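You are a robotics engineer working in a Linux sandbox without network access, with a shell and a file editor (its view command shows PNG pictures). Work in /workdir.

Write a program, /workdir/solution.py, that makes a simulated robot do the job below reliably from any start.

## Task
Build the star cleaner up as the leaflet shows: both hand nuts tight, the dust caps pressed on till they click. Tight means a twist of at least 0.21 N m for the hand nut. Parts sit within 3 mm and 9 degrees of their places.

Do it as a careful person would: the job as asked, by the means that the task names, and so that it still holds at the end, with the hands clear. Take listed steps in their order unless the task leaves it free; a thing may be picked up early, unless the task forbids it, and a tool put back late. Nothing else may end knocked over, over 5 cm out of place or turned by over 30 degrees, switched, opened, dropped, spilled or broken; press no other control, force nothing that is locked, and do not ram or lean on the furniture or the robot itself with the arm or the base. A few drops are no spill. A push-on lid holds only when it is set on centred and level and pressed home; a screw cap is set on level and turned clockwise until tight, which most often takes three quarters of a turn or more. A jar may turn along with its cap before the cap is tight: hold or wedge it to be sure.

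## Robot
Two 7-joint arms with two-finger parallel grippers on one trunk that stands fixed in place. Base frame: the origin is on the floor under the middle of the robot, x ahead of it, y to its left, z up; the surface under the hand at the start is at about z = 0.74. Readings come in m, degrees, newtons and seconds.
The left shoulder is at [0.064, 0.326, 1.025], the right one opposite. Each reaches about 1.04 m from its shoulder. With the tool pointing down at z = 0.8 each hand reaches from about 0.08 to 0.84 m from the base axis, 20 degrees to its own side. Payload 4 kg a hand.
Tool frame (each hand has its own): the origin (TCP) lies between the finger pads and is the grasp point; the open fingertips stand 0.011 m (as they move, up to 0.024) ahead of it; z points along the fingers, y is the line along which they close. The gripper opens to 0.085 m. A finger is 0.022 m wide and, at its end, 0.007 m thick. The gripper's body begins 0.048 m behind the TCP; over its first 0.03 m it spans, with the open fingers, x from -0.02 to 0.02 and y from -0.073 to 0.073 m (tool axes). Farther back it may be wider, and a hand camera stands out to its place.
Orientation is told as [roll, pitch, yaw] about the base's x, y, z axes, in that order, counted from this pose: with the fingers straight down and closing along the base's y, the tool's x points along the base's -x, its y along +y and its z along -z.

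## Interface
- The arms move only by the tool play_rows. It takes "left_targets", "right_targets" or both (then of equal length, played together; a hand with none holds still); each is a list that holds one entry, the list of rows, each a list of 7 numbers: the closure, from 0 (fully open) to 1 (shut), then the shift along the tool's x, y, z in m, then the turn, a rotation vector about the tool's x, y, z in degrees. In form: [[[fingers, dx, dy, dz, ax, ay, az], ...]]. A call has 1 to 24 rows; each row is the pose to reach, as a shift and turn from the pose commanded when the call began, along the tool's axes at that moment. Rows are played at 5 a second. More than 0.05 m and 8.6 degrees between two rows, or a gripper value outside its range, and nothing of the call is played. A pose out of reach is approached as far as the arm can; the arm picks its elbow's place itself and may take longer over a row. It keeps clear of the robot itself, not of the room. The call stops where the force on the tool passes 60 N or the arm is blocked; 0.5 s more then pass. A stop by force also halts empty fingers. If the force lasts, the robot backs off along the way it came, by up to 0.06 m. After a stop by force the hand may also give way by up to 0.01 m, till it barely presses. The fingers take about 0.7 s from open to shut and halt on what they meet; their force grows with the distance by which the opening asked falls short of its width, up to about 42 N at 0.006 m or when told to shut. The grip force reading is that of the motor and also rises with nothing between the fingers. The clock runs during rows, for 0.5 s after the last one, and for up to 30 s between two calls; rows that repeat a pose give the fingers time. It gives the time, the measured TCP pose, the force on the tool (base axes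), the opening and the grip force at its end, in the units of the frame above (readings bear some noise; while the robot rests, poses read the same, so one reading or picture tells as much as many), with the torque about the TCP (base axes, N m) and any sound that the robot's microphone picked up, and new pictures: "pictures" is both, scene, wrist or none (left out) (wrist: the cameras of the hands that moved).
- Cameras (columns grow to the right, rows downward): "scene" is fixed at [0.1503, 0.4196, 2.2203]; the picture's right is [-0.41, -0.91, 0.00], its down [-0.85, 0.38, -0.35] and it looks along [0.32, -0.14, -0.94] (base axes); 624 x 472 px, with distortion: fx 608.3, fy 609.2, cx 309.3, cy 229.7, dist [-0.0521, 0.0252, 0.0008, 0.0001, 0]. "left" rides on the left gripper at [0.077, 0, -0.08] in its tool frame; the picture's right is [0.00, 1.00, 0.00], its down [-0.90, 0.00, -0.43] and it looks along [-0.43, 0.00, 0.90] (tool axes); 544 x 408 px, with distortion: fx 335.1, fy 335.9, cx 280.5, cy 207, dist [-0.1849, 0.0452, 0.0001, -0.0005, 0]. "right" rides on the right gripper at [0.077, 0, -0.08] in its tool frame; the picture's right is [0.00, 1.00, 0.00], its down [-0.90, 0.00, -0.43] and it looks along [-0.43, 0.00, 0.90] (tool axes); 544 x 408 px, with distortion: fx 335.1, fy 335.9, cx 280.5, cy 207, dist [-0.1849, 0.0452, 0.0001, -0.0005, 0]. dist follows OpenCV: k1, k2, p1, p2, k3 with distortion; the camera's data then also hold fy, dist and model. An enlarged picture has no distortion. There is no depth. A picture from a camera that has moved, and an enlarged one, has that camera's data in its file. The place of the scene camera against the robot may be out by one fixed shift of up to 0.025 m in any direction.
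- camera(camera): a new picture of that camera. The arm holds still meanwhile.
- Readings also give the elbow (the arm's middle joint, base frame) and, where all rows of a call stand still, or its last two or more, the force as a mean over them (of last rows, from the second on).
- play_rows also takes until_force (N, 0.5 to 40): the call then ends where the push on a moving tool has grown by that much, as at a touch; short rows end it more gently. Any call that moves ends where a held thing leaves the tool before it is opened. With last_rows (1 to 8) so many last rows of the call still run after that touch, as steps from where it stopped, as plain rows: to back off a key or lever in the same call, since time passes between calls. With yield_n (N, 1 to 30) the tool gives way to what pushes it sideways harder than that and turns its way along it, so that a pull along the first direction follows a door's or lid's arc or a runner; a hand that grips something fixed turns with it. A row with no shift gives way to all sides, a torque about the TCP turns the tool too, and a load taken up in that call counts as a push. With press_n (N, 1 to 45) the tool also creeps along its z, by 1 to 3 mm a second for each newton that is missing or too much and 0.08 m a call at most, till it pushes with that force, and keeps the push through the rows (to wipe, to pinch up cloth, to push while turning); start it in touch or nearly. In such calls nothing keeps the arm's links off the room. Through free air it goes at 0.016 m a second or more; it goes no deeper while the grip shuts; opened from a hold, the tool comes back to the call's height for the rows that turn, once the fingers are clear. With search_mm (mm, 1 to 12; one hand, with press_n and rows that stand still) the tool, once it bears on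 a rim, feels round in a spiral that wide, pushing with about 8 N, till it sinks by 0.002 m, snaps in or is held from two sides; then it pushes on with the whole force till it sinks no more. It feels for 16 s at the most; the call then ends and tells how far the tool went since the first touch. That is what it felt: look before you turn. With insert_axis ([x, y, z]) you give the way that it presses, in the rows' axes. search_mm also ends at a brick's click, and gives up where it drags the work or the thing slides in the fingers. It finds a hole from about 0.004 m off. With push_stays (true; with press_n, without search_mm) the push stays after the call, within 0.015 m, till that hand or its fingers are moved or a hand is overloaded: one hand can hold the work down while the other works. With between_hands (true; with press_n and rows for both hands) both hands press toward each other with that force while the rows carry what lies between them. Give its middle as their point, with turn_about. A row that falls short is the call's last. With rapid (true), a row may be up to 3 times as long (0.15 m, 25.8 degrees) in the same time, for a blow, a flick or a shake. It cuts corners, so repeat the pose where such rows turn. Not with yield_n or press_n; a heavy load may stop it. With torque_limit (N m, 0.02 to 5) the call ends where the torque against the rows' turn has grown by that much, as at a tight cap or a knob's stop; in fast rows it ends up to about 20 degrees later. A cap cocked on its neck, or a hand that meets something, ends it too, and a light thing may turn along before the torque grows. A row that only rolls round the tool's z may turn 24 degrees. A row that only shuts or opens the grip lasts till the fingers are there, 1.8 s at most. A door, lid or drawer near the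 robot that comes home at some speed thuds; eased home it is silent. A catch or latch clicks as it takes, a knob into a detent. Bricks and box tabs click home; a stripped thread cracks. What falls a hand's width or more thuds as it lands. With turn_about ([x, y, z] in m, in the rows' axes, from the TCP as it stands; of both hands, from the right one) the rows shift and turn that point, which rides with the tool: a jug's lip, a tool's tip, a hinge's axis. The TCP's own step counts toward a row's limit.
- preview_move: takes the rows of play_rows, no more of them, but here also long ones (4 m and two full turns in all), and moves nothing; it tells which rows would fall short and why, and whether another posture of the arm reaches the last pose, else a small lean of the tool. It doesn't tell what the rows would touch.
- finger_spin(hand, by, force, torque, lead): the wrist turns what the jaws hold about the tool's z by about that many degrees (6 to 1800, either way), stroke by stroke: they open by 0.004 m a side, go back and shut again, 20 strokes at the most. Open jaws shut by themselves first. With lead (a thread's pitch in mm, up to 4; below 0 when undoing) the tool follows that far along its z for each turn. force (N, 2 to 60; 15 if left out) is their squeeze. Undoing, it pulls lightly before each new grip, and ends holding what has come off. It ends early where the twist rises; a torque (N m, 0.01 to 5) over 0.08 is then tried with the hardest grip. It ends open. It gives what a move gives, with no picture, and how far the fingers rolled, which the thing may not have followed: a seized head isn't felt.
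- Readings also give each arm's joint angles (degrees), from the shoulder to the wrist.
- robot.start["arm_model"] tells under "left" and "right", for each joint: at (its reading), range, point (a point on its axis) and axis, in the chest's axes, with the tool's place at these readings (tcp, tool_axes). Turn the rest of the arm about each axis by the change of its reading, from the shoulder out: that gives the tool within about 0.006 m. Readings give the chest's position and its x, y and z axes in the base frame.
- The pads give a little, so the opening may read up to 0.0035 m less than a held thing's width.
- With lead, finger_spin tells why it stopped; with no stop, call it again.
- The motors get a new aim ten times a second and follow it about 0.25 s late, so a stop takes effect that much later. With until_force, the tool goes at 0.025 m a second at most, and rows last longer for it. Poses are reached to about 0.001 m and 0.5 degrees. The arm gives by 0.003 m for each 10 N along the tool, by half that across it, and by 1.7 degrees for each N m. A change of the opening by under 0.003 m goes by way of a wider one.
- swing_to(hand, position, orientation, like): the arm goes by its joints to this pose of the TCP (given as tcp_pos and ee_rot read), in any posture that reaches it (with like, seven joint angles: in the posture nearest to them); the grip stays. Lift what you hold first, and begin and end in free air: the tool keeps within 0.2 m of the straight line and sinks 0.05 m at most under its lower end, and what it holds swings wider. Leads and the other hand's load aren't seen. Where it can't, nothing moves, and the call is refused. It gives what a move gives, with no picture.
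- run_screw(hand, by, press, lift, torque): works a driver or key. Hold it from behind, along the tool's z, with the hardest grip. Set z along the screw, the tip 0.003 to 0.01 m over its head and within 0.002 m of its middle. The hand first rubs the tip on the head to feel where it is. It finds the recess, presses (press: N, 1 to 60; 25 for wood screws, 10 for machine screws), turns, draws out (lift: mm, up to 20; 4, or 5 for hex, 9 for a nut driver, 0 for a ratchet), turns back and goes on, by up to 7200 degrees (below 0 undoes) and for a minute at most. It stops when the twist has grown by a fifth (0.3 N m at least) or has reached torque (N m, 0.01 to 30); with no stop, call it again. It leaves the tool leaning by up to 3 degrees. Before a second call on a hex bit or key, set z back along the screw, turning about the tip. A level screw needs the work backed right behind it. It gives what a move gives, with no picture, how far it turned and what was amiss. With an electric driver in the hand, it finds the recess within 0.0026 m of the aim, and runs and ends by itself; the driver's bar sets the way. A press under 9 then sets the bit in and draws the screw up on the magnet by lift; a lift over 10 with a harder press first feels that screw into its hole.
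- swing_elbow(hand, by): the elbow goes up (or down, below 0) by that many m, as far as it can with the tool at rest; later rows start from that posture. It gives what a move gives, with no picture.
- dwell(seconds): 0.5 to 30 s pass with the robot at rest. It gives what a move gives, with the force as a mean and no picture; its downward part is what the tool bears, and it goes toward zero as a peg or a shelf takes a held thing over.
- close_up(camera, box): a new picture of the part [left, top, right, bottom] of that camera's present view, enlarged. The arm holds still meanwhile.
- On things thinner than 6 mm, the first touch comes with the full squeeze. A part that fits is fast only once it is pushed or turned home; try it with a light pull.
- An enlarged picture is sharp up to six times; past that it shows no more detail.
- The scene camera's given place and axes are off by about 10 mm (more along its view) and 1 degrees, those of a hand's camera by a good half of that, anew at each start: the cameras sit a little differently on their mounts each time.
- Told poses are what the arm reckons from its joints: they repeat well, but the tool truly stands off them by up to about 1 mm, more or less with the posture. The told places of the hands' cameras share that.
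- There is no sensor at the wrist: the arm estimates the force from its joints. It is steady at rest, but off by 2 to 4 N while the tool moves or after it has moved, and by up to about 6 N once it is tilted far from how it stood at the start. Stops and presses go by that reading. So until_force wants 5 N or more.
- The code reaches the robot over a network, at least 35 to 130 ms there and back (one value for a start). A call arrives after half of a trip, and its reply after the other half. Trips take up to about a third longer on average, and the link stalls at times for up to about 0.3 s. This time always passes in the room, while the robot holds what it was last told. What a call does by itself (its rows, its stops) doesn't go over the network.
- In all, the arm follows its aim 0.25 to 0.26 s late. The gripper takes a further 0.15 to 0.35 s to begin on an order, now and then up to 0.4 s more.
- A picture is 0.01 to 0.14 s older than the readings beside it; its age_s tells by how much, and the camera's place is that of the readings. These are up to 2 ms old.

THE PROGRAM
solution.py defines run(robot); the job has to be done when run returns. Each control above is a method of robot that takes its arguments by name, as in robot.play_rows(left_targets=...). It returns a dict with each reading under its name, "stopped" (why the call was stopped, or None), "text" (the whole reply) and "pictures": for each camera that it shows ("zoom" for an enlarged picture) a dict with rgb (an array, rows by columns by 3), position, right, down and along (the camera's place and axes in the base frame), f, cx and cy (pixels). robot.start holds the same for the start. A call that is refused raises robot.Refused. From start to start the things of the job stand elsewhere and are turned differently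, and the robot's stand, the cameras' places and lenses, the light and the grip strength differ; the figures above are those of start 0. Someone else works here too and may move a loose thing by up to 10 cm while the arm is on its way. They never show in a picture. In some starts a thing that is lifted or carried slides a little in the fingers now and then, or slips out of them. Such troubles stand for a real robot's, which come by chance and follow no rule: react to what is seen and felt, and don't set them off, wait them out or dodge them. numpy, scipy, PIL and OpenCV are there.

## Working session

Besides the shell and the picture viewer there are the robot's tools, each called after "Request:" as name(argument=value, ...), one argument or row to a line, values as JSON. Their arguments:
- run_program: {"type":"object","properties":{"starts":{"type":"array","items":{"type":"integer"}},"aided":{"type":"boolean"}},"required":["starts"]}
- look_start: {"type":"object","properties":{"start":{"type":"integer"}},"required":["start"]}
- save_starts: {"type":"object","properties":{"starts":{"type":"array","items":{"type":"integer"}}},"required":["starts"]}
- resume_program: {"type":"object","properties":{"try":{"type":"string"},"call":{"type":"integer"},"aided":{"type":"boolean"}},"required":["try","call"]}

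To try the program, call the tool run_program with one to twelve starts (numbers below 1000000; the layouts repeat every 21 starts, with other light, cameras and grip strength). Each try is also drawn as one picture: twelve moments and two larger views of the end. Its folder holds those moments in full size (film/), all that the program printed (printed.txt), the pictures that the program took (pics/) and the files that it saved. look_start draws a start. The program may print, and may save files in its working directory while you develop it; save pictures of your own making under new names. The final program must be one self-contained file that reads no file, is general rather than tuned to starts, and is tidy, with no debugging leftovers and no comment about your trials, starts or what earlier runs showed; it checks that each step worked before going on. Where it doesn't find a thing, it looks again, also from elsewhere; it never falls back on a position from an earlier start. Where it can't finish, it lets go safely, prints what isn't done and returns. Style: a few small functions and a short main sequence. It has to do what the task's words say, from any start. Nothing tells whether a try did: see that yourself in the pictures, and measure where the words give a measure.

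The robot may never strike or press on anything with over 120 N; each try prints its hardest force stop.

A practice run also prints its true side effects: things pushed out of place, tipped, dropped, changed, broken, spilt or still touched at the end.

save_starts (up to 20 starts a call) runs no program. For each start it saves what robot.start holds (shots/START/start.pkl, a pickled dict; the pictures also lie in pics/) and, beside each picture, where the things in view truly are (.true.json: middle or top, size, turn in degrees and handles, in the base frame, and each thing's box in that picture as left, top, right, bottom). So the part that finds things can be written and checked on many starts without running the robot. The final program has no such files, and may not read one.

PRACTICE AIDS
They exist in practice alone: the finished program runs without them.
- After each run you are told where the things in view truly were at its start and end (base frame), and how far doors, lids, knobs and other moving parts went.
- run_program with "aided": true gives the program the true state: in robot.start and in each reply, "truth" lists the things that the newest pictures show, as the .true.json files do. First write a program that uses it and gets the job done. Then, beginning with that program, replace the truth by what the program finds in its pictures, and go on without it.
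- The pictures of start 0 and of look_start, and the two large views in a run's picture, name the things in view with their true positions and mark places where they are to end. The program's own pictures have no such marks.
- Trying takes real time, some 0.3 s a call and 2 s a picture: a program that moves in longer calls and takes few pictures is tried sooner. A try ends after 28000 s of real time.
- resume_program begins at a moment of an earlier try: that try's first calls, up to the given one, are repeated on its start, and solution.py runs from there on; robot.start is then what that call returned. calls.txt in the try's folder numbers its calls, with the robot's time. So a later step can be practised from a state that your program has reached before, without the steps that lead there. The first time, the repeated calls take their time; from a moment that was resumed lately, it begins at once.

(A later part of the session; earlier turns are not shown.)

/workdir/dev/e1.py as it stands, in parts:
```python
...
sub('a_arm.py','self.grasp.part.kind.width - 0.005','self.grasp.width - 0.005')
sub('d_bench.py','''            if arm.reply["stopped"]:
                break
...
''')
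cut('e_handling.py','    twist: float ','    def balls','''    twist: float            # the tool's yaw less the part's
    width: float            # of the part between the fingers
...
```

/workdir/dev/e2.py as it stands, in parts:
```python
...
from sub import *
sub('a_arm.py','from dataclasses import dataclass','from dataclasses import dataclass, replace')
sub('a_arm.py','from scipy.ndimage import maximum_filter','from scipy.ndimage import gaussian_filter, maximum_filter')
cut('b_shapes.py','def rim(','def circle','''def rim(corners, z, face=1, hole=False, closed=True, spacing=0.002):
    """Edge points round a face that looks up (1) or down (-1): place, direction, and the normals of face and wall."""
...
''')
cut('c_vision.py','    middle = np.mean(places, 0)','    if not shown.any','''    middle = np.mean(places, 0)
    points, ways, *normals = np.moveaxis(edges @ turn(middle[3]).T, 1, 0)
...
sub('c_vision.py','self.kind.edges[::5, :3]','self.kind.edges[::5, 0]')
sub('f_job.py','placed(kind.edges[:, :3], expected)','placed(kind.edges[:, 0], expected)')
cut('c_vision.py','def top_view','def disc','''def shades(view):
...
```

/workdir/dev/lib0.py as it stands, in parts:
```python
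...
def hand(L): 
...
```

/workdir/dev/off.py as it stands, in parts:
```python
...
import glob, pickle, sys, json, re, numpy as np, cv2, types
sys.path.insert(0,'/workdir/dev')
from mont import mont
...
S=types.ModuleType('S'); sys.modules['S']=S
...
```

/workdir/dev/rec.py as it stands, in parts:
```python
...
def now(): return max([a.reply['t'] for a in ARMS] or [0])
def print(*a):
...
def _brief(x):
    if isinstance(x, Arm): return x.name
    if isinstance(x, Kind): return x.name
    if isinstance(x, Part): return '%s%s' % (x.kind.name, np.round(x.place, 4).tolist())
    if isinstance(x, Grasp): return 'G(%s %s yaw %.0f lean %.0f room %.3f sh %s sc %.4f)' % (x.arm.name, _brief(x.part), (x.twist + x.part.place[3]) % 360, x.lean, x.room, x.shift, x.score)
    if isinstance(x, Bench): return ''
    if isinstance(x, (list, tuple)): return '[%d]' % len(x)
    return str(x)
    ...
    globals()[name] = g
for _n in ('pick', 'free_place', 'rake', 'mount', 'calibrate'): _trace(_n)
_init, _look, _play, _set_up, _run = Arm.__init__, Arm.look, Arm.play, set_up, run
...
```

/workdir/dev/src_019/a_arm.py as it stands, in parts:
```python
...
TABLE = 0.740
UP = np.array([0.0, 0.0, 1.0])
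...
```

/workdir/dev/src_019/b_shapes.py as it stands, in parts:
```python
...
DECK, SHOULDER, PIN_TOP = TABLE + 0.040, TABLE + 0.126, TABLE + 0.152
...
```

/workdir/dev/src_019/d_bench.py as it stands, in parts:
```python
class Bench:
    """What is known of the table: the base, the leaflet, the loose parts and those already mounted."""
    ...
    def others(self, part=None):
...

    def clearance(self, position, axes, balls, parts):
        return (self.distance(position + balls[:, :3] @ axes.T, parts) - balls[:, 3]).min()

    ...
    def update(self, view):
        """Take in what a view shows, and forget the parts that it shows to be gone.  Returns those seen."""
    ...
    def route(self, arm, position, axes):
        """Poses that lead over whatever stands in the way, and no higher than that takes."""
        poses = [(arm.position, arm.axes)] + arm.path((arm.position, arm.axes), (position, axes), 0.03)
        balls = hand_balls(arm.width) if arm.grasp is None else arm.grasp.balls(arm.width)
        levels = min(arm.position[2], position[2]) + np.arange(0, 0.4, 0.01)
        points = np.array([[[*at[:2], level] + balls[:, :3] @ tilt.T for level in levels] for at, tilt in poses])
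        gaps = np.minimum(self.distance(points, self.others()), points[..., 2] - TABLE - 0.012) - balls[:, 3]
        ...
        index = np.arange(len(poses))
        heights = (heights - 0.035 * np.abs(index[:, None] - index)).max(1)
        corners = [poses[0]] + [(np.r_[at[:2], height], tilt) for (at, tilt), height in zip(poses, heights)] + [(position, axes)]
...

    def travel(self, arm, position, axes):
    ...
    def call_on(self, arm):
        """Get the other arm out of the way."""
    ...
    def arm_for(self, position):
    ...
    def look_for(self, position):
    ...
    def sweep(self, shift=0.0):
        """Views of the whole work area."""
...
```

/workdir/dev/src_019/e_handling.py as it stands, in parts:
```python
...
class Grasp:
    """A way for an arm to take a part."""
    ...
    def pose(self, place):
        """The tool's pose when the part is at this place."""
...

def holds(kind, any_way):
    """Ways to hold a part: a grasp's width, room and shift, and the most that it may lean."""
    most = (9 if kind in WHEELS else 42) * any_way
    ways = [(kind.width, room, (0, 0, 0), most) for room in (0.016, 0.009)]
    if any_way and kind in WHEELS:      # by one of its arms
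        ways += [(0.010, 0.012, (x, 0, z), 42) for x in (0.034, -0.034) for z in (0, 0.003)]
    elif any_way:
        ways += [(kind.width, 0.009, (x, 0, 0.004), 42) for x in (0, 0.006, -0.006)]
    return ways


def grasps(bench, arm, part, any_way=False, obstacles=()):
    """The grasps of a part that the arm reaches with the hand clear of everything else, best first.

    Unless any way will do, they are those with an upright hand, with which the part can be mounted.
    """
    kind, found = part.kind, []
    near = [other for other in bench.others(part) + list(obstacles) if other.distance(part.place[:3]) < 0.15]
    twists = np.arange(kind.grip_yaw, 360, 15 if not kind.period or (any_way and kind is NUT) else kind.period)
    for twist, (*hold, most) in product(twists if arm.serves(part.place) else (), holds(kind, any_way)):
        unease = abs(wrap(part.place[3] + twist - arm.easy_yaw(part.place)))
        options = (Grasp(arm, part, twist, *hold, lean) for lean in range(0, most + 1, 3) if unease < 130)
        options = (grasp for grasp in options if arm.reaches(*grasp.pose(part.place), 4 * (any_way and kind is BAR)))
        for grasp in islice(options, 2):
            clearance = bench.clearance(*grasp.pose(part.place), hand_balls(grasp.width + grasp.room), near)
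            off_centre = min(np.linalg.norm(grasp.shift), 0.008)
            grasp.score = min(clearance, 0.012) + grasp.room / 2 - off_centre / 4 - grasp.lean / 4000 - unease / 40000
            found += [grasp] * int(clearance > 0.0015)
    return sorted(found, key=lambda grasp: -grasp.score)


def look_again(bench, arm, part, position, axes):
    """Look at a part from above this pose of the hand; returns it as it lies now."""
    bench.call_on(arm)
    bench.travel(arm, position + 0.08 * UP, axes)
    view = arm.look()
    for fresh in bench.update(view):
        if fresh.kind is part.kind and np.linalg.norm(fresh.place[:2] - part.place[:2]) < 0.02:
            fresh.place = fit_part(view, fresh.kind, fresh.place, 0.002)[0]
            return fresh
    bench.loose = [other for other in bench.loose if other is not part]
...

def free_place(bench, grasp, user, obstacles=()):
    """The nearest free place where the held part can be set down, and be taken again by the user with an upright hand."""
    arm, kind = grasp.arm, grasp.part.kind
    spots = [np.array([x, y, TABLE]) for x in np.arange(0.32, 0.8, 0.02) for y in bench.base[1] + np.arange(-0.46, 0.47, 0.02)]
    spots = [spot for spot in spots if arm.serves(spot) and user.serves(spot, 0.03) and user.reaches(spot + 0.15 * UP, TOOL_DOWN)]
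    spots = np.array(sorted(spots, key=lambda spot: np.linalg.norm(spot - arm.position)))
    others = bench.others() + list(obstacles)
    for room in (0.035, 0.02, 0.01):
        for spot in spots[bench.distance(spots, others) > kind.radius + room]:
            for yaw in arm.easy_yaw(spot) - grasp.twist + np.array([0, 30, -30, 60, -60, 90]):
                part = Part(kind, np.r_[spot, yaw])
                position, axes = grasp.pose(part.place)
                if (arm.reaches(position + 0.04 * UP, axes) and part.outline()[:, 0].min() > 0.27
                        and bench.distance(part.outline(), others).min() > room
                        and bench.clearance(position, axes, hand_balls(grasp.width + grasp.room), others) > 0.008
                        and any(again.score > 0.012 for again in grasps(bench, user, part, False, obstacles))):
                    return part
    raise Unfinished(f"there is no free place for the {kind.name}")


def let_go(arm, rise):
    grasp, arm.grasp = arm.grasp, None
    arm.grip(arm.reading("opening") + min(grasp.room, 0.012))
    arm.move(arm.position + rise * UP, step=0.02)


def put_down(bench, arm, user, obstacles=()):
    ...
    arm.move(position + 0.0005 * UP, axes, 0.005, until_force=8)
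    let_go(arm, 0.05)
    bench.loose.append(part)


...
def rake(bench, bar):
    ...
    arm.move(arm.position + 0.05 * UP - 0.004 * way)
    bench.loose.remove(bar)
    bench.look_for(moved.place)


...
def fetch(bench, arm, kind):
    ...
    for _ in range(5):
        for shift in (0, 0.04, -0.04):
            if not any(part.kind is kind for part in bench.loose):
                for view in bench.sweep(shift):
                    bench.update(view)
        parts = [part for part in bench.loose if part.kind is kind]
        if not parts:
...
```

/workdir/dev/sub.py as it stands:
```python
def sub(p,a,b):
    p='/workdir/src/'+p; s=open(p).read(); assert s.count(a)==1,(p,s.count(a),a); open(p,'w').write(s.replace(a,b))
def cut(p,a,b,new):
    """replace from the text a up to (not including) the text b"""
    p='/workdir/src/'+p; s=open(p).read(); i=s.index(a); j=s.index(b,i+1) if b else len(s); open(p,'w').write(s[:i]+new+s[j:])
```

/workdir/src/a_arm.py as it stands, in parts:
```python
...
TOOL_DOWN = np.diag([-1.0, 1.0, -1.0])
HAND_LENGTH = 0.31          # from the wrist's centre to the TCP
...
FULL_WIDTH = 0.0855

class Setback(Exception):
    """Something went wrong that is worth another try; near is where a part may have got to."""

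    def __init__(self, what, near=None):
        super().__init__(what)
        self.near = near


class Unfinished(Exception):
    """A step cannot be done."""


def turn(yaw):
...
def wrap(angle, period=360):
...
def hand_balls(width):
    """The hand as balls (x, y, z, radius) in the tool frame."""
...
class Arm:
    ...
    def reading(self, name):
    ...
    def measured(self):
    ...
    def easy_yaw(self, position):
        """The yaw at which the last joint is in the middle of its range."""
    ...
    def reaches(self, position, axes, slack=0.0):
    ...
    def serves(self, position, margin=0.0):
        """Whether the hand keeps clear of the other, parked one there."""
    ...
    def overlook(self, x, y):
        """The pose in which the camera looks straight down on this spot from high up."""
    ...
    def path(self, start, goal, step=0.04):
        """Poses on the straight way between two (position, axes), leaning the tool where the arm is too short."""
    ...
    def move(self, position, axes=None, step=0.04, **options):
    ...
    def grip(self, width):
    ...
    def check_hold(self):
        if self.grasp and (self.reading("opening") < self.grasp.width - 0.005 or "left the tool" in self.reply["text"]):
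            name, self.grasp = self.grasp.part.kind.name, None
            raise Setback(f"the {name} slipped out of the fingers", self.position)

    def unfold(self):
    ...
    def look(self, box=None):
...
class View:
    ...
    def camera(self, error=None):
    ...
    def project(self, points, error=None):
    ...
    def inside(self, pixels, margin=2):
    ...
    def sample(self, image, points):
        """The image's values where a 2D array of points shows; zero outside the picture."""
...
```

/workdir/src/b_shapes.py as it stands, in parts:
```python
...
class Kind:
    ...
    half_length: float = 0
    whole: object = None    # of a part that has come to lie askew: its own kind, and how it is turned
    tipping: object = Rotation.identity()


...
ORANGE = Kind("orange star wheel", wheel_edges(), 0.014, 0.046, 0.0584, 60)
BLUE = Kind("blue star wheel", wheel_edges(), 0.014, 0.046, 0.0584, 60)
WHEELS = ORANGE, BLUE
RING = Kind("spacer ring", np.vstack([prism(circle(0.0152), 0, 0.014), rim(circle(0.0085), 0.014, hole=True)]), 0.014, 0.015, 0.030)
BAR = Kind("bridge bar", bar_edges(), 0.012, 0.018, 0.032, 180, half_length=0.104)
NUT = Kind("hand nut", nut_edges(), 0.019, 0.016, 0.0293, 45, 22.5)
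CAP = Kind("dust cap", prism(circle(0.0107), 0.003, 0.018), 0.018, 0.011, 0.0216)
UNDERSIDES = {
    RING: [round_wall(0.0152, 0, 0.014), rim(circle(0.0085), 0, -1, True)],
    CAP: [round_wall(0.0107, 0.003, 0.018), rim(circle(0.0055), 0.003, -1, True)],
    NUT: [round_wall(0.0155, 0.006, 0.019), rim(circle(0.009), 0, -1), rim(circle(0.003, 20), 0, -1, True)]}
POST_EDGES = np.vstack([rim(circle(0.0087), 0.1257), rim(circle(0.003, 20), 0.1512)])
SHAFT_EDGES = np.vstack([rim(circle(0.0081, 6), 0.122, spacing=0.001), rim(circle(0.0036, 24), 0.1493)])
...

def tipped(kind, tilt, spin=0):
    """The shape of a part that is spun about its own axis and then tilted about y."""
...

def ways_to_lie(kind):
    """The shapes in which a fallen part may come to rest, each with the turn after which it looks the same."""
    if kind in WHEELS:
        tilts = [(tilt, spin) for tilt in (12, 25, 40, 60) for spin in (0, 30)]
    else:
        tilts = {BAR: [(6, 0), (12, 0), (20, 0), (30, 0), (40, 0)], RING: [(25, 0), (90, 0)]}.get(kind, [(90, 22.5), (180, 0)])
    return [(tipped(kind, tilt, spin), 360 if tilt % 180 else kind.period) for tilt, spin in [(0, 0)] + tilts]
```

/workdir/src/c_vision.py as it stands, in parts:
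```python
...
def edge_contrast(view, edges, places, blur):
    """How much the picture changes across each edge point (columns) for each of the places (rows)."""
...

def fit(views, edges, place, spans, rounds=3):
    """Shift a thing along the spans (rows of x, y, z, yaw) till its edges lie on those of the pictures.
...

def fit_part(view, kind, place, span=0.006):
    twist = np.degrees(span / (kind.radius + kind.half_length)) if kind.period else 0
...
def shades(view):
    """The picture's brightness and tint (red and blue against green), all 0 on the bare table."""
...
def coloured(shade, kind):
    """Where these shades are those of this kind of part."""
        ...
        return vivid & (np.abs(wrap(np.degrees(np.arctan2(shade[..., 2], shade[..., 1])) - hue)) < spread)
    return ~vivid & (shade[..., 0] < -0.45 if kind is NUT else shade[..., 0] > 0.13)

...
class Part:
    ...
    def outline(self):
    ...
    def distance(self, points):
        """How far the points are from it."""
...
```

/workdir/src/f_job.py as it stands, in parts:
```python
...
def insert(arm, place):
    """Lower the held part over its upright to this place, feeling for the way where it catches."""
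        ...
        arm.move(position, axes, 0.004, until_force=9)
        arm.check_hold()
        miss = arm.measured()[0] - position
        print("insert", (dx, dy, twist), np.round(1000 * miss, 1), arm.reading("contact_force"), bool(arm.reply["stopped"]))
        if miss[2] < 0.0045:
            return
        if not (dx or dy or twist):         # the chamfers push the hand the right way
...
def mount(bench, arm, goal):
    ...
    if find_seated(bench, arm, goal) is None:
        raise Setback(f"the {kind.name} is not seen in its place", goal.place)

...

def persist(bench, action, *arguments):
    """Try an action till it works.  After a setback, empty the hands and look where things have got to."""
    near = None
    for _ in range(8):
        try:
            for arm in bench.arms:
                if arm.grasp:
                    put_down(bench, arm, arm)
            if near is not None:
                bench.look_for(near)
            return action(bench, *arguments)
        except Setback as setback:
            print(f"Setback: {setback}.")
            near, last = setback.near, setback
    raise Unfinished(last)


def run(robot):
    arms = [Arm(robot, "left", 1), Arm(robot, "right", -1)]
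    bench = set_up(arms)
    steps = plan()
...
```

```bash
cd /workdir && python3 - <<'EOF'
import sys; sys.path.insert(0,'/workdir/dev')
from sub import *
sub('c_vision.py','shade[..., 0] > 0.13','shade[..., 0] > 0.17')
EOF
cat > src/d_stray.py <<'EOF'


def blobs(bench, views, kind, step=0.004):
    """Spots in the room where the views agree on the colour of this kind and nothing known stands, clearest first."""
    x, y, z = np.arange(0.26, 0.98, step), bench.base[1] + np.arange(-0.6, 0.6, step), TABLE + np.arange(0.008, 0.16, step)
    space = np.stack(np.meshgrid(x, y, z, indexing="ij"), -1)
    votes = sum(coloured(view.sample(shades(view), space.reshape(len(x), -1, 3)), kind) for view in views).reshape(space.shape[:3])
    agreed = votes >= 2
    points = space[agreed]
    alike = [part for part in bench.others() if part.kind is kind]
    agreed[agreed] = (votes[agreed] > 0.6 * sum(view.inside(view.project(points)) for view in views)) & (bench.distance(points, alike) > 0.004)
    score = gaussian_filter(agreed.astype(np.float32), kind.radius / 2 / step, mode="constant")
    tops = (score == maximum_filter(score, round(2 * kind.radius / step))) & (score > 0.02)
    return space[tops][np.argsort(-score[tops])]


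def fit_stray(views, kind, middle):
    """The way of lying at this spot that suits the views best."""
    views = [view for view in views if view.inside(view.project(middle), 40)]
    views = sorted(views, key=lambda view: np.linalg.norm(view.camera()[0] - middle))[:4]
    span = 0.006 + kind.radius / 5
    tries = []
    for shape, period in ways_to_lie(kind):
        for yaw in np.arange(0, period or 1, 60):
            place = np.r_[middle - shape.height / 2 * UP, yaw]
            spans = np.diag([span, span, span, 30 * bool(period)])
            tries.append(Part(shape, *fit(views, shape.edges, place, spans, 3)))
    return sorted(tries, key=lambda part: -part.quality)
EOF
cat > dev/stray_test.py <<'EOF'
import sys,time; sys.path.insert(0,'dev')
from off import *
run=sys.argv[1]; arms,V=views(run)
l=[x for x in open(f'runs/{run}/log.txt') if ' base [' in x][0]
base,leaf=[np.array(re.findall(r'[-\d.]+',t),float) for t in re.findall(r'\[([-\d. ]+)\]',l)[:2]]
b=S.Bench([arms['left'],arms['right']],base,leaf)
W=[V[i] for i in eval(sys.argv[2])]
for v in W: b.update(v)
print([(p.kind.name[:8],p.place[:2].round(3).tolist(),round(p.quality,2)) for p in sorted(b.loose,key=lambda p:p.kind.name)])
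for kind in (S.ORANGE,S.BLUE,S.RING,S.NUT,S.CAP):
    t=time.time(); B=S.blobs(b,W,kind); print(kind.name,len(B),round(time.time()-t,1),B[:6].round(3).tolist())
EOF
python3 dev/stray_test.py 020_start1 "range(47,61)"
```

```text
[('blue sta', [0.42, -0.107], np.float64(0.95)), ('blue sta', [0.574, -0.047], np.float64(0.84)), ('dust cap', [0.657, -0.479], np.float64(1.0)), ('dust cap', [0.758, -0.421], np.float64(1.0)), ('dust cap', [0.614, -0.556], np.float64(0.97)), ('orange s', [0.606, 0.194], np.float64(0.96)), ('orange s', [0.447, 0.047], np.float64(0.88)), ('orange s', [0.565, 0.086], np.float64(0.96)), ('spacer r', [0.566, 0.026], np.float64(0.89)), ('spacer r', [0.787, -0.045], np.float64(0.91))]
orange star wheel 4 3.7 [[0.608, 0.185, 0.776], [0.568, 0.081, 0.772], [0.448, 0.041, 0.768], [0.852, -0.059, 0.8]]
blue star wheel 2 3.6 [[0.572, -0.039, 0.784], [0.428, -0.111, 0.776]]
spacer ring 26 3.0 [[0.852, 0.033, 0.836], [0.856, 0.133, 0.836], [0.852, 0.153, 0.844], [0.848, 0.173, 0.812], [0.86, -0.211, 0.836], [0.86, -0.103, 0.84]]
hand nut 101 3.3 [[0.344, 0.513, 0.78], [0.316, -0.563, 0.78], [0.42, 0.397, 0.804], [0.392, -0.467, 0.788], [0.528, 0.553, 0.824], [0.372, 0.557, 0.824]]
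dust cap 14 3.5 [[0.752, -0.415, 0.772], [0.656, -0.475, 0.768], [0.864, -0.007, 0.832], [0.612, -0.547, 0.772], [0.852, 0.045, 0.796], [0.852, 0.013, 0.792]]
```

```bash
cd /workdir && cat > src/d_stray.py <<'EOF'


def blobs(bench, views, kind, step=0.004):
    """Spots in the room where the views agree on a patch of this kind's colour and size, clearest first."""
    x, y, z = np.arange(0.26, 0.98, step), bench.base[1] + np.arange(-0.6, 0.6, step), TABLE + np.arange(0.006, 0.16, step)
    space = np.stack(np.meshgrid(x, y, z, indexing="ij"), -1).reshape(len(x), -1, 3)
    votes, count = 0, 1
    for view in views:
        mask = coloured(shades(view), kind).astype(np.float32)
        size = kind.radius * view.picture["f"] / (view.camera()[0][2] - DECK)
        votes += view.sample(gaussian_filter(mask, 0.6 * size) - gaussian_filter(mask, 1.5 * size), space)
        count += view.inside(view.project(space))
    score = (votes / count).reshape(len(x), len(y), -1)
    tops = (score == maximum_filter(score, (5, 5, 15))) & (score > 0.06)
    spots = space.reshape(*score.shape, 3)[tops][np.argsort(-score[tops])]
    print(np.sort(score[tops])[::-1][bench.distance(spots, bench.mounted) > 0][:8].round(2))
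    return spots[bench.distance(spots, bench.mounted) > 0]


def fit_stray(views, kind, middle):
    """The way of lying at this spot that suits the views best."""
    views = [view for view in views if view.inside(view.project(middle), 40)]
    views = sorted(views, key=lambda view: np.linalg.norm(view.camera()[0] - middle))[:4]
    span = 0.003 + kind.radius / 5
    tries = []
    for shape, period in ways_to_lie(kind):
        for yaw in np.arange(0, period or 1, 60):
            place = np.r_[middle - shape.height / 2 * UP, yaw]
            spans = np.diag([span, span, 1.5 * span, 30 * bool(period)])
            tries.append(Part(shape, *fit(views, shape.edges, place, spans, 3)))
    return sorted(tries, key=lambda part: -part.quality), views
EOF
python3 dev/stray_test.py 020_start1 "range(47,61)" | tail -n +2;  python3 dev/stray_test.py 020_start1 "[51,52,53,54,56]" | tail -n +2
```

```text
[0.24 0.23 0.22 0.17 0.09 0.08]
orange star wheel 6 6.0 [[0.616, 0.197, 0.79], [0.608, 0.193, 0.754], [0.568, 0.089, 0.774], [0.444, 0.041, 0.754], [0.62, 0.093, 0.898], [0.632, 0.097, 0.898]]
[0.38 0.38 0.24 0.24 0.12 0.09 0.08 0.07]
blue star wheel 12 5.9 [[0.568, -0.023, 0.77], [0.568, -0.035, 0.754], [0.412, -0.119, 0.774], [0.404, -0.107, 0.77], [0.432, -0.063, 0.838], [0.444, -0.011, 0.898]]
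[0.47 0.42 0.42 0.42 0.37 0.37 0.37 0.33]
spacer ring 118 4.6 [[0.844, 0.173, 0.778], [0.88, -0.207, 0.882], [0.892, -0.211, 0.866], [0.868, -0.203, 0.898], [0.9, 0.169, 0.89], [0.976, 0.193, 0.798]]
[0.56 0.45 0.45 0.45 0.38 0.38 0.38 0.35]
hand nut 271 4.4 [[0.26, -0.099, 0.85], [0.972, 0.229, 0.83], [0.936, 0.213, 0.87], [0.916, 0.205, 0.894], [0.952, 0.477, 0.854], [0.976, 0.501, 0.826]]
[0.46 0.43 0.36 0.3  0.2  0.18 0.18 0.16]
dust cap 40 3.7 [[0.656, -0.479, 0.754], [0.76, -0.423, 0.75], [0.868, -0.011, 0.83], [0.612, -0.555, 0.762], [0.664, -0.359, 0.89], [0.728, -0.403, 0.898]]
[0.27 0.24 0.21 0.16 0.14 0.08 0.06]
orange star wheel 7 1.9 [[0.62, 0.177, 0.814], [0.604, 0.181, 0.802], [0.568, 0.081, 0.754], [0.448, 0.041, 0.762], [0.62, 0.093, 0.898], [0.54, 0.077, 0.898]]
[0.31 0.23 0.22 0.09 0.09]
blue star wheel 5 1.9 [[0.568, -0.039, 0.746], [0.408, -0.111, 0.77], [0.424, -0.103, 0.746], [0.476, -0.119, 0.866], [0.5, -0.123, 0.898]]
[0.63 0.53 0.42 0.42 0.42 0.41 0.4  0.37]
spacer ring 122 1.5 [[0.536, -0.279, 0.886], [0.532, -0.291, 0.878], [0.88, -0.207, 0.882], [0.892, -0.211, 0.866], [0.868, -0.203, 0.898], [0.528, -0.307, 0.866]]
[0.45 0.45 0.45 0.33 0.33 0.33 0.31 0.31]
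hand nut 204 1.5 [[0.972, 0.229, 0.83], [0.936, 0.213, 0.87], [0.916, 0.205, 0.894], [0.296, 0.137, 0.898], [0.28, 0.149, 0.878], [0.264, 0.161, 0.858]]
[0.41 0.27 0.27 0.26 0.26 0.26 0.26 0.26]
dust cap 27 1.7 [[0.864, -0.007, 0.838], [0.66, -0.427, 0.81], [0.66, -0.411, 0.83], [0.656, -0.483, 0.746], [0.664, -0.351, 0.898], [0.748, -0.387, 0.798]]
```

```bash
cd /workdir && python3 - <<'EOF'
import sys; sys.path.insert(0,'/workdir/dev')
from sub import *
sub('d_stray.py','''    score = (votes / count).reshape(len(x), len(y), -1)
''','''    gap = bench.distance(space, bench.mounted)
    rests = (gap > 0.002) & ((gap < kind.radius + 0.004) | (space[..., 2] < TABLE + 0.012 + kind.radius))
    rests &= (space[..., 0] < bench.base[0] + 0.09) | (space[..., 2] < TABLE + 0.012 + kind.radius)
    score = (rests * votes / count).reshape(len(x), len(y), -1)
''')
sub('d_stray.py','(5, 5, 15)','round(2 * kind.radius / step) + 3')
EOF
python3 dev/stray_test.py 020_start1 "range(47,61)" | tail -n +2;  python3 dev/stray_test.py 020_start1 "[51,52,53,54,56]" | tail -n +2
cat > dev/stray_fit.py <<'EOF'
import sys,time; sys.path.insert(0,'dev')
from off import *
arms,V=views('020_start1'); W=V[47:61]
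T=[(S.RING,[0.657,0.464,0.754],'side'),(S.RING,[0.707,0.061,0.787],'deck'),(S.RING,[0.567,0.026,0.747],'normal'),(S.CAP,[0.76,-0.423,0.75],'side'),(S.CAP,[0.657,-0.48,0.749],'down'),
   (S.NUT,[0.653,-0.4,0.755],'side'),(S.NUT,[0.614,-0.557,0.749],'down'),(S.ORANGE,[0.448,0.042,0.754],'on ring'),(S.BLUE,[0.577,-0.056,0.757],'on wheel'),(S.BLUE,[0.421,-0.107,0.747],'normal'),(S.NUT,[0.5,0.3,0.75],'ghost')]
for kind,m,what in T:
    t=time.time(); P,vs=S.fit_stray(W,kind,np.array(m)+[0.002,-0.001,0.003]); out=[]; seen=set()
    for p in P:
        tilt=round(np.degrees(np.arccos(p.kind.tipping.apply(S.UP)[2].clip(-1,1))))
        if tilt in seen: continue
        seen.add(tilt)
        c=np.hstack([S.edge_contrast(v,p.kind.edges,p.place[None],0.0003) for v in vs])
        out.append('%d: q%.2f m%.3f z%.0f y%.0f'%(tilt,p.quality,np.sqrt(c).mean(),1000*(p.place[2]-0.74),p.place[3]))
    print(kind.name[:9],what,len(vs),round(time.time()-t),' | '.join(out[:4]))
EOF
python3 dev/stray_fit.py
```

```text
[0.24 0.22 0.17 0.09]
orange star wheel 4 6.3 [[0.616, 0.197, 0.79], [0.568, 0.089, 0.774], [0.444, 0.041, 0.754], [0.62, 0.093, 0.898]]
[0.38 0.24 0.07]
blue star wheel 3 6.0 [[0.568, -0.023, 0.77], [0.412, -0.119, 0.774], [0.616, -0.127, 0.898]]
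[0.34 0.31 0.26 0.24 0.23 0.22 0.21 0.21]
spacer ring 27 5.1 [[0.84, 0.169, 0.766], [0.836, -0.207, 0.762], [0.976, -0.251, 0.766], [0.836, -0.147, 0.758], [0.42, -0.311, 0.75], [0.564, 0.021, 0.75]]
[0.3  0.25 0.24 0.2  0.18 0.17 0.15 0.15]
hand nut 65 4.7 [[0.648, -0.399, 0.754], [0.812, 0.577, 0.758], [0.692, 0.081, 0.794], [0.616, -0.551, 0.746], [0.384, 0.493, 0.746], [0.356, -0.555, 0.746]]
[0.46 0.43 0.3  0.08]
dust cap 4 4.8 [[0.656, -0.479, 0.754], [0.76, -0.423, 0.75], [0.612, -0.555, 0.762], [0.66, -0.399, 0.758]]
[0.24 0.21 0.16 0.14]
orange star wheel 4 2.4 [[0.624, 0.197, 0.794], [0.568, 0.081, 0.754], [0.448, 0.041, 0.762], [0.62, 0.093, 0.898]]
[0.31 0.23]
blue star wheel 2 2.5 [[0.568, -0.039, 0.746], [0.408, -0.111, 0.77]]
[0.32 0.32 0.26 0.23 0.23 0.22 0.21 0.2 ]
spacer ring 38 2.1 [[0.84, 0.169, 0.766], [0.836, -0.207, 0.762], [0.976, -0.251, 0.766], [0.836, -0.055, 0.766], [0.836, -0.147, 0.758], [0.412, -0.315, 0.746]]
[0.23 0.22 0.22 0.2  0.19 0.19 0.19 0.18]
hand nut 55 2.0 [[0.316, 0.025, 0.766], [0.464, 0.557, 0.758], [0.584, 0.557, 0.75], [0.7, 0.085, 0.79], [0.688, -0.119, 0.794], [0.892, 0.225, 0.75]]
[0.26 0.26 0.1 ]
dust cap 3 2.0 [[0.656, -0.483, 0.746], [0.756, -0.415, 0.762], [0.66, -0.399, 0.758]]
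spacer ri side 4 19 90: q0.83 m0.305 z-0 y14 | 25: q0.58 m0.200 z6 y128 | 0: q0.47 m0.178 z15 y0
spacer ri deck 4 19 0: q0.98 m0.576 z46 y0 | 25: q0.94 m0.480 z42 y118 | 90: q0.65 m0.291 z43 y64
spacer ri normal 4 18 0: q0.95 m0.455 z4 y0 | 25: q0.94 m0.479 z-1 y241 | 90: q0.57 m0.263 z-13 y1
dust cap side 2 4 0: q1.00 m0.363 z-4 y0 | 180: q0.85 m0.291 z8 y0 | 90: q0.83 m0.303 z1 y179
dust cap down 4 8 0: q1.00 m0.407 z4 y0 | 180: q1.00 m0.535 z4 y0 | 90: q0.82 m0.284 z0 y303
hand nut side 4 14 90: q0.88 m0.436 z-2 y-6 | 0: q0.69 m0.301 z-0 y17 | 180: q0.65 m0.266 z5 y11
hand nut down 2 7 180: q0.98 m0.638 z1 y-1 | 0: q0.95 m0.519 z-2 y-1 | 90: q0.77 m0.368 z-5 y242
orange st on ring 4 123 12: q0.96 m0.438 z5 y164 | 0: q0.91 m0.389 z14 y15 | 25: q0.90 m0.381 z-2 y164 | 40: q0.72 m0.294 z-14 y225
blue star on wheel 4 126 12: q0.94 m0.441 z2 y146 | 0: q0.93 m0.417 z12 y26 | 25: q0.82 m0.361 z-8 y146 | 40: q0.64 m0.270 z-15 y55
blue star normal 4 128 0: q0.94 m0.388 z2 y-6 | 12: q0.90 m0.366 z-6 y295 | 25: q0.80 m0.306 z-18 y112 | 40: q0.63 m0.239 z-22 y142
hand nut ghost 4 14 0: q0.00 m0.029 z-8 y42 | 90: q0.00 m0.040 z-8 y32 | 180: q0.00 m0.028 z-5 y42
```

```bash
cd /workdir && rm src/d_stray.py && cat > dev/e3.py <<'EOF'
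import sys; sys.path.insert(0,'/workdir/dev')
from sub import *
cut('a_arm.py','class Setback','class Unfinished','''class Setback(Exception):
    """Something went wrong that is worth another try; part is the one that has to be looked for again."""

    def __init__(self, what, part=None):
        super().__init__(what)
        self.part = part


''')
sub('a_arm.py','''            name, self.grasp = self.grasp.part.kind.name, None
            raise Setback(f"the {name} slipped out of the fingers", self.position)
''','''            kind, self.grasp = self.grasp.part.kind, None
            raise Setback(f"the {kind.name} slipped out of the fingers", Part(kind, np.r_[self.position, 0]))
''')
sub('b_shapes.py','''    whole: object = None    # of a part that has come to lie askew: its own kind, and how it is turned
    tipping: object = Rotation.identity()
''','''    proper: object = None   # for the shape of a part that lies askew: its kind, its spin and its tilt
    spin: float = 0
    tilt: float = 0

    def __post_init__(self):
        self.proper = self.proper or self
        self.tipping = Rotation.from_euler("zy", [self.spin, -self.tilt], degrees=True).as_matrix()
''')
sub('b_shapes.py','POST_EDGES = np','NEEDED = {ORANGE: 3, BLUE: 3, RING: 6, BAR: 1, NUT: 2, CAP: 2}\nPOST_EDGES = np')
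cut('b_shapes.py','def tipped',None,'''def ways_to_lie(kind):
    """The shapes in which a fallen part may come to rest."""
    turns = [(22.5, 90), (0, 180)][:1 if kind is RING else 2]
    for spin, tilt in [(0, 0)] + (list(product((0, 30), (12, 25, 40, 58))) if kind in WHEELS else turns):
        shape = replace(kind, spin=spin, tilt=tilt)
        shape.edges = np.vstack([kind.edges, *UNDERSIDES.get(kind, [])]) @ shape.tipping.T
        shape.edges[:, 0] -= [*shape.tipping[:2, 2] * kind.height / 2, shape.edges[:, 0, 2].min() if tilt else 0]
        shape.height = shape.edges[:, 0, 2].max()
        yield shape
''')
cut('c_vision.py','def fit(','def fit_part','''def fit(views, edges, place, spans, rounds=3, count=9):
    """Shift a thing along the spans (rows of x, y, z, yaw) till its edges lie on those of the pictures.

    Returns the place and the share of the edge points that have an edge of a picture under them.
    """
    spans = np.array([span for span in spans if np.any(span)], float)
    steps = np.array(list(product(np.linspace(-1, 1, count), repeat=len(spans))))
    for _ in range(rounds):
        places = place + steps @ spans
        blur = np.abs(spans[:, :3]).max() / (count - 2)
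        contrast = np.hstack([edge_contrast(view, edges, places, blur) for view in views])
        best = np.sqrt(contrast).mean(1).argmax()
        place, spans = places[best], spans * 3 / count
    return place, (contrast[best] > 0.025).mean()


''')
sub('d_bench.py','''    def clearance(''','''    def forget(self, part):
        self.loose = [other for other in self.loose if other is not part]

    def lacks(self, kind):
        return sum(part.kind is kind for part in self.others()) < NEEDED[kind]

    def clearance(''')
sub('d_bench.py','heights - 0.035 * np.abs','heights - 0.07 * np.abs')
cut('e_handling.py','def holds(','def free_place','''def holds(kind, any_way):
    """Ways to hold a part: a grasp's twist, width, room and shift, and the most that it may lean."""
    wheel = kind.proper in WHEELS
    ways = [(kind.width, room, 0, 0, (9 if wheel else 42) * any_way) for room in (0.016, 0.009) if not wheel or kind.tilt < 15]
    if any_way and wheel:       # by one of its arms
        ways += [(0.010, 0.012, x, z, 42) for x in (0.034, -0.034) for z in (-0.001, 0.003)]
    elif any_way:
        ways += [(kind.width, 0.009, x, 0.004, 42) for x in (0, 0.006, -0.006)]
    step = 15 if not kind.period or (kind.proper is NUT and (any_way or kind.tilt)) else kind.period
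    for twist, (width, room, x, z, most) in product(np.arange(kind.grip_yaw - kind.spin, 330, step), ways):
        along, closing, _ = (kind.tipping @ turn(twist)).T
        twist = np.degrees(np.arctan2(-closing[0], closing[1]))
        shift = x * along @ turn(twist)
        shift[2] = z + max(0, shift[2] + kind.height / 2 - 0.012)
        if abs(closing[2]) < 0.45 and (any_way or kind.tilt != 90 or abs(twist) < 90):
            yield twist, width, room, shift, most


def grasps(bench, arm, part, any_way=False, obstacles=()):
    """The grasps of a part that the arm reaches with the hand clear of everything else, best first.

    Unless any way will do, they are those with an upright hand, with which the part can be mounted or tipped up.
    """
    found, slack = [], 4 * (any_way and part.kind is BAR)
    near = [other for other in bench.others(part) + list(obstacles) if other.distance(part.place[:3]) < 0.15]

    def feasible(grasp):
        position, axes = grasp.pose(part.place)
        unease = abs(wrap(part.place[3] + grasp.twist - arm.easy_yaw(part.place)))
        if unease > 130 or not arm.reaches(position, axes, slack):
            return False
        clearance = bench.clearance(position, axes, hand_balls(grasp.width + grasp.room), near)
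        off_centre = min(np.linalg.norm(grasp.shift), 0.008)
        grasp.score = min(clearance, 0.012) + grasp.room / 2 - off_centre / 4 - grasp.lean / 4000 - unease / 40000
        return clearance > 0.0015

    for *hold, most in holds(part.kind, any_way) if arm.serves(part.place) else ():
        found += islice(filter(feasible, (Grasp(arm, part, *hold, lean) for lean in range(0, most + 1, 3))), 2)
    return sorted(found, key=lambda grasp: -grasp.score)


def look_again(bench, arm, part, position, axes):
    """Look at a part from above this pose of the hand; returns it as it lies now."""
    bench.call_on(arm)
    bench.travel(arm, position + 0.08 * UP, axes)
    view = arm.look()
    for fresh in bench.update(view):
        if fresh.kind is part.kind and np.linalg.norm(fresh.place[:2] - part.place[:2]) < 0.02:
            fresh.place = fit_part(view, fresh.kind, fresh.place, 0.002)[0]
            return fresh
    raise Setback(f"the {part.kind.name} is not where it was", part)


def take(bench, grasp, least=-0.003, most=0.003):
    """Close on the part and lift it.  The opening may differ from the grasp's width by least to most."""
    arm, part = bench.call_on(grasp.arm), grasp.part
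    position, axes = grasp.pose(part.place)
    arm.width = grasp.width + grasp.room
    bench.travel(arm, position + 0.04 * UP, axes)
    arm.move(position, axes, 0.005, until_force=8)
    arrived = np.linalg.norm(arm.measured()[0] - position) < max(most, 0.004)
    if arrived:
        arm.grip(0)
    if not arrived or not max(grasp.width + least, 0.004) < arm.reading("opening") < grasp.width + most:
        arm.grip(grasp.width + grasp.room)
        arm.move(position + 0.05 * UP, axes)
        raise Setback(f"the fingers did not close on the {part.kind.name}", part)
    bench.forget(part)
    arm.grasp, grasp.width = grasp, min(grasp.width, arm.reading("opening") + 0.003)
    arm.move(position + 0.035 * UP, axes, 0.012)
    arm.check_hold()
    return grasp


def pick(bench, planned, any_way=False):
    """Look closely at the part, and take it in about the planned way."""
    arm, yaw = planned.arm, planned.part.place[3] + planned.twist
    arm.width = planned.width + planned.room
    part = look_again(bench, arm, planned.part, *planned.pose(planned.part.place))
    options = grasps(bench, arm, part, any_way)
    if not options:
        raise Setback(f"there is no room to take the {part.kind.name}", part)
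    grasp = max(options, key=lambda option: option.score - abs(wrap(part.place[3] + option.twist - yaw)) / 20000)
    return take(bench, grasp, most=0.012 if any_way else 0.003)


''')
cut('e_handling.py','def free_place','def let_go','''def free_place(bench, grasp, user, obstacles=()):
    """The nearest free place where the held part can be set down, and be taken again by the user with an upright hand."""
    arm, kind = grasp.arm, grasp.part.kind
    spots = [np.array([x, y, TABLE]) for x in np.arange(0.32, 0.8, 0.02) for y in bench.base[1] + np.arange(-0.46, 0.47, 0.02)]
    spots = [spot for spot in spots if arm.serves(spot) and user.serves(spot, 0.03) and user.reaches(spot + 0.15 * UP, TOOL_DOWN)]
    spots = np.array(sorted(spots, key=lambda spot: np.linalg.norm(spot - arm.position)))
    others = bench.others() + list(obstacles)
    for room in (0.035, 0.02, 0.01):
        for spot in spots[bench.distance(spots, others) > kind.radius + room]:
            for yaw in arm.easy_yaw(spot) - grasp.twist + np.array([0, 30, -30, 60, -60, 90][:3 if grasp.lean > 45 else 6]):
                part = Part(kind if kind.tilt == 90 else kind.proper, np.r_[spot, yaw])
                position, axes = grasp.pose(part.place)
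                folded = grasp.lean > 45 and np.linalg.norm(position - HAND_LENGTH * axes[:, 2] - arm.shoulder) < 0.33
                if (arm.reaches(position + 0.04 * UP, axes) and not folded and part.outline()[:, 0].min() > 0.27
                        and bench.distance(part.outline(), others).min() > room
                        and bench.clearance(position, axes, hand_balls(grasp.width + grasp.room), others) > 0.008
                        and any(again.score > 0.012 for again in grasps(bench, user, part, False, obstacles))):
                    return part
    raise Unfinished(f"there is no free place for the {kind.name}")


''')
sub('e_handling.py','''    let_go(arm, 0.05)
    bench.loose.append(part)
''','''    arm.check_hold()
    let_go(arm, 0.05)
    bench.loose.append(part)
    return part
''')
sub('e_handling.py','''    bench.loose.remove(bar)
''','''    bench.forget(bar)
''')
sub('e_handling.py','''        for shift in (0, 0.04, -0.04):
            if not any(part.kind is kind for part in bench.loose):
                for view in bench.sweep(shift):
                    bench.update(view)
''','''        for shift in (0, 0.04, -0.04):
            if not any(part.kind is kind for part in bench.loose):
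                recover(bench, kind, shift=shift)
''')
sub('f_job.py','raise Setback(f"the {kind.name} is not seen in its place", goal.place)','raise Setback(f"the {kind.name} is not seen in its place", goal)')
cut('f_job.py','def persist','def run','''def persist(bench, action, *arguments):
    """Try an action till it works.  After a setback, empty the hands and see where the part has got to."""
    part = None
    for _ in range(10):
        try:
            for arm in bench.arms:
                if arm.grasp:
                    part = put_down(bench, arm, arm)
            if part:
                bench.forget(part)
                recover(bench, part.kind.proper, part.place)
                part = None
            return action(bench, *arguments)
        except Setback as setback:
            print(f"Setback: {setback}.")
            part, last = setback.part or part, setback
    raise Unfinished(last)


''')
open('/workdir/src/e_stray.py','w').write('''

def blobs(bench, views, kind, step=0.004):
    """Spots where a part could rest and the views agree on a patch of this kind's colour and size, clearest first."""
    x, y, z = np.arange(0.26, 0.98, step), bench.base[1] + np.arange(-0.54, 0.54, step), TABLE + np.arange(0.008, 0.16, step)
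    space = np.stack(np.meshgrid(x, y, z, indexing="ij"), -1).reshape(len(x), -1, 3)
    votes, count = 0, 1
    for view in views:
        mask = coloured(shades(view), kind).astype(np.float32)
        size = kind.radius * view.picture["f"] / (view.camera()[0][2] - DECK)
        votes += view.sample(gaussian_filter(mask, 0.6 * size) - gaussian_filter(mask, 1.5 * size), space)
        count += view.inside(view.project(space))
    gap, near_base = bench.distance(space, bench.mounted), space[..., 0] < bench.base[0] + 0.09
    on_table = (space[..., 2] < TABLE + 0.012 + kind.radius / 2) & (gap > 0.015)
    on_base = near_base & (gap > 0.002) & (gap < 0.016 + kind.radius / 2)
    score = ((on_table | on_base) * votes / count).reshape(len(x), len(y), -1)
    tops = (score == maximum_filter(score, round(2 * kind.radius / step) + 3)) & (score > 0.08)
    spots = space.reshape(*score.shape, 3)[tops][np.argsort(-score[tops])]
    alike = [part for part in bench.loose if part.kind is kind]
    return [spot for spot in spots if all(np.linalg.norm(spot[:2] - part.place[:2]) > kind.radius for part in alike)]


def close_ups(bench, spot, radius):
    """Enlarged pictures of a spot from three sides."""
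    arm, views = bench.arm_for(spot), []
    arm.width = FULL_WIDTH
    for offset in ((0.02, 0.14, 0), (0.17, 0, 0), (0.02, -0.14, 0)):
        x, y, _ = spot + turn(arm.easy_yaw(spot)) @ offset
        bench.travel(arm, *arm.overlook(np.clip(x, 0.36, 0.74), y))
        view = arm.look()
        pixel, half = view.project(spot), (radius + 0.03) * view.picture["f"] / np.linalg.norm(view.camera()[0] - spot)
        if view.inside(pixel, half):
            views.append(arm.look(np.r_[pixel - half, pixel + half].astype(int).tolist()))
    return views


def examine(views, kind, spot):
    """The part of this kind whose middle is near the spot, in the shape and place that suit the views best; or None."""
    span, tries = 0.005 + kind.radius / 5, []
    for shape in ways_to_lie(kind):
        for yaw in range(0, 360 if shape.tilt % 180 else 1, 60):
            spans = np.diag([span, span, 2 * span, 30 * bool(shape.tilt % 180 or kind.period)])
            part = Part(shape, *fit(views, shape.edges, np.r_[spot - shape.height / 2 * UP, yaw], spans, 6, 5))
            contrast = np.hstack([edge_contrast(view, shape.edges, [part.place], 0.0005) for view in views])
            tries.append((np.sqrt(contrast).mean() * (1 + 0.04 * (shape.tilt == 0)), part))
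    best = max(tries, key=lambda scored: scored[0])[1]
    print("examine", kind.name, spot, len(views), [(part.kind.tilt, round(m, 3), round(part.quality, 2)) for m, part in sorted(tries, key=lambda t: -t[0])[:4]], best.place)
    return best if best.quality > 0.7 and best.place[2] > TABLE - 0.008 else None


def find_stray(bench, kind, near, shift):
    """Look for the parts of this kind that are not accounted for; returns one that does not lie flat on the table."""
    known, views = [part.place[:2] for part in bench.loose if part.kind is kind], []
    if near is not None:
        bench.look_for(near)
    if bench.lacks(kind):
        views = bench.sweep(shift)
        for view in views:
            bench.update(view)
    if kind is BAR:
        return None
    spots = [part.place[:3] + kind.height / 2 * UP for part in bench.loose
             if part.kind is kind and all(np.linalg.norm(part.place[:2] - place) > 0.008 for place in known)]
    for spot in spots + (blobs(bench, views, kind)[:10] if bench.lacks(kind) else []):
        views = close_ups(bench, spot, kind.radius)
        part = examine(views, kind, spot) if views else None
        if part and all(np.linalg.norm((part.place - other.place)[:3]) > 0.009 for other in bench.mounted):
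            bench.loose = [other for other in bench.loose if np.linalg.norm((other.place - part.place)[:2]) > kind.radius / 2]
            if part.kind.tilt or part.place[2] > TABLE + 0.004:
                return part
            bench.loose.append(Part(kind, np.r_[part.place[:2], TABLE, part.place[3]]))
            if not bench.lacks(kind) and len(spots) < 2:
                return None


def set_right(bench, stray):
    """Lay a part that lies askew on a free place, tipping it a quarter turn toward upright where that is needed."""
    stray.place[2] = max(stray.place[2], TABLE)
    for any_way in (stray.kind.tilt < 90, True):
        options = [grasp for arm in bench.arms for grasp in grasps(bench, arm, stray, any_way)]
        if options:
            grasp = take(bench, max(options, key=lambda grasp: grasp.score), -0.012, 0.01)
            if not any_way:
                kind = stray.kind.proper
                grasp.part, grasp.shift, grasp.lean = Part(kind, stray.place), 0.002 * UP, 52 if kind is RING else 72
            return put_down(bench, grasp.arm, grasp.arm)
    raise Unfinished(f"a {stray.kind.name} has fallen where the fingers cannot get at it")


def recover(bench, kind, near=None, shift=0.0):
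    """Find the parts of this kind again, first near this place, and see that they lie flat on the table."""
    for _ in range(6):
        stray = find_stray(bench, kind, near, shift)
        if stray is None:
            return
        part = set_right(bench, stray)
        bench.forget(part)
        near = part.place
''')
EOF
python3 dev/e3.py && sed -i "s/('pick', 'free_place', 'rake', 'mount', 'calibrate')/('pick', 'free_place', 'rake', 'mount', 'calibrate', 'recover', 'set_right', 'take')/; s/if isinstance(x, Part): return '%s%s' % (x.kind.name, /if isinstance(x, Part): return '%s%s' % (x.kind.name + (' tilt %d' % x.kind.tilt if x.kind.proper is not x.kind else ''), /" dev/rec.py && dev/mk.sh && time python3 dev/plan_test.py 2>&1 | cut -c1-250 | tail -30; python3 - <<'EOF'
import sys; sys.path.insert(0,'/workdir/dev')
from off import *
for k in (S.ORANGE,S.RING,S.NUT,S.CAP,S.BAR):
    print(k.name,[round(h[0]) for h in S.holds(k,False)][::2])
    if k is not S.BAR:
      for s in S.ways_to_lie(k): print('   ',s.tilt,s.spin,round(s.height,4),len(list(S.holds(s,True))),[round(h[0]) for h in S.holds(s,False)][::2][:8])
EOF
```

```text
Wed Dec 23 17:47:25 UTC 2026
0 17 3.9 ['hand nut(0.748,0.023) now 0.0087/l6/r9/z4 fin None']
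1 16 3.1 ['spacer ring(0.787,-0.046) now 0.0168/l12/r16/z0 fin 0.0111']
2 17 2.8 ['spacer ring(0.782,0.023) now 0.0168/l12/r16/z0 fin 0.0069']
3 16 4.8 ['spacer ring(0.775,-0.081) now 0.0184/l6/r16/z0 fin None', 'hand nut(0.593,-0.065) now 0.0131/l9/r16/z0 fin 0.0090']
4 17 2.8 []
5 17 4.1 ['dust cap(0.749,0.208) now 0.0144/l0/r9/z4 fin None', 'spacer ring(0.766,0.311) now 0.0200/l0/r16/z0 fin 0.0063']
6 17 2.7 ['spacer ring(0.773,-0.105) now 0.0184/l6/r16/z0 fin None']
7 17 4.1 ['spacer ring(0.771,-0.020) now 0.0175/l9/r16/z0 fin None', 'spacer ring(0.584,-0.116) now 0.0179/l6/r16/z0 fin 0.0119']
8 17 3.4 []
9 17 4.0 ['bridge bar(0.901,0.286) now None fin None', 'spacer ring(0.771,0.001) now 0.0159/l12/r16/z0 fin 0.0011', 'dust cap(0.749,-0.128) now 0.0142/l0/r9/z4 fin None']
10 17 3.4 ['hand nut(0.830,-0.282) now 0.0109/l15/r16/z0 fin 0.0109']
orange star wheel [0, 60, 120, 180, -120, -60]
    0 0 0.014 36 [0, 60, 120, 180, -120, -60]
    12 0 0.0289 36 [0, 59, 121, 180, -121, -59]
    25 0 0.0479 24 []
    40 0 0.0668 8 []
    58 0 0.0833 8 []
    12 30 0.0264 36 [0, 59, 121, -180, -121, -59]
    25 30 0.0429 24 []
    40 30 0.0591 8 []
    58 30 0.0731 8 []
spacer ring [0, 15, 30, 45, 60, 75, 90, 105, 120, 135, 150, 165, 180, -165, -150, -135, -120, -105, -90, -75, -60, -45]
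    0 0 0.014 110 [0, 15, 30, 45, 60, 75, 90, 105]
    90 22.5 0.0303 30 [0, 0, 0]
hand nut [22, 68, 112, 158, -158, -112, -68]
    0 0 0.019 105 [22, 68, 112, 158, -158, -112, -68]
    90 22.5 0.0307 30 [0, 0]
    180 0 0.019 105 [-22, -38, -53, -68, -82, -98, -112, -128]
dust cap [0, 15, 30, 45, 60, 75, 90, 105, 120, 135, 150, 165, 180, -165, -150, -135, -120, -105, -90, -75, -60, -45]
    0 0 0.018 110 [0, 15, 30, 45, 60, 75, 90, 105]
    90 22.5 0.0213 30 [0, 0, 0]
    180 0 0.015 110 [0, -15, -30, -45, -60, -75, -90, -105]
bridge bar [0, 180]
real	0m39.538s
user	0m39.497s
sys	0m0.119s
```

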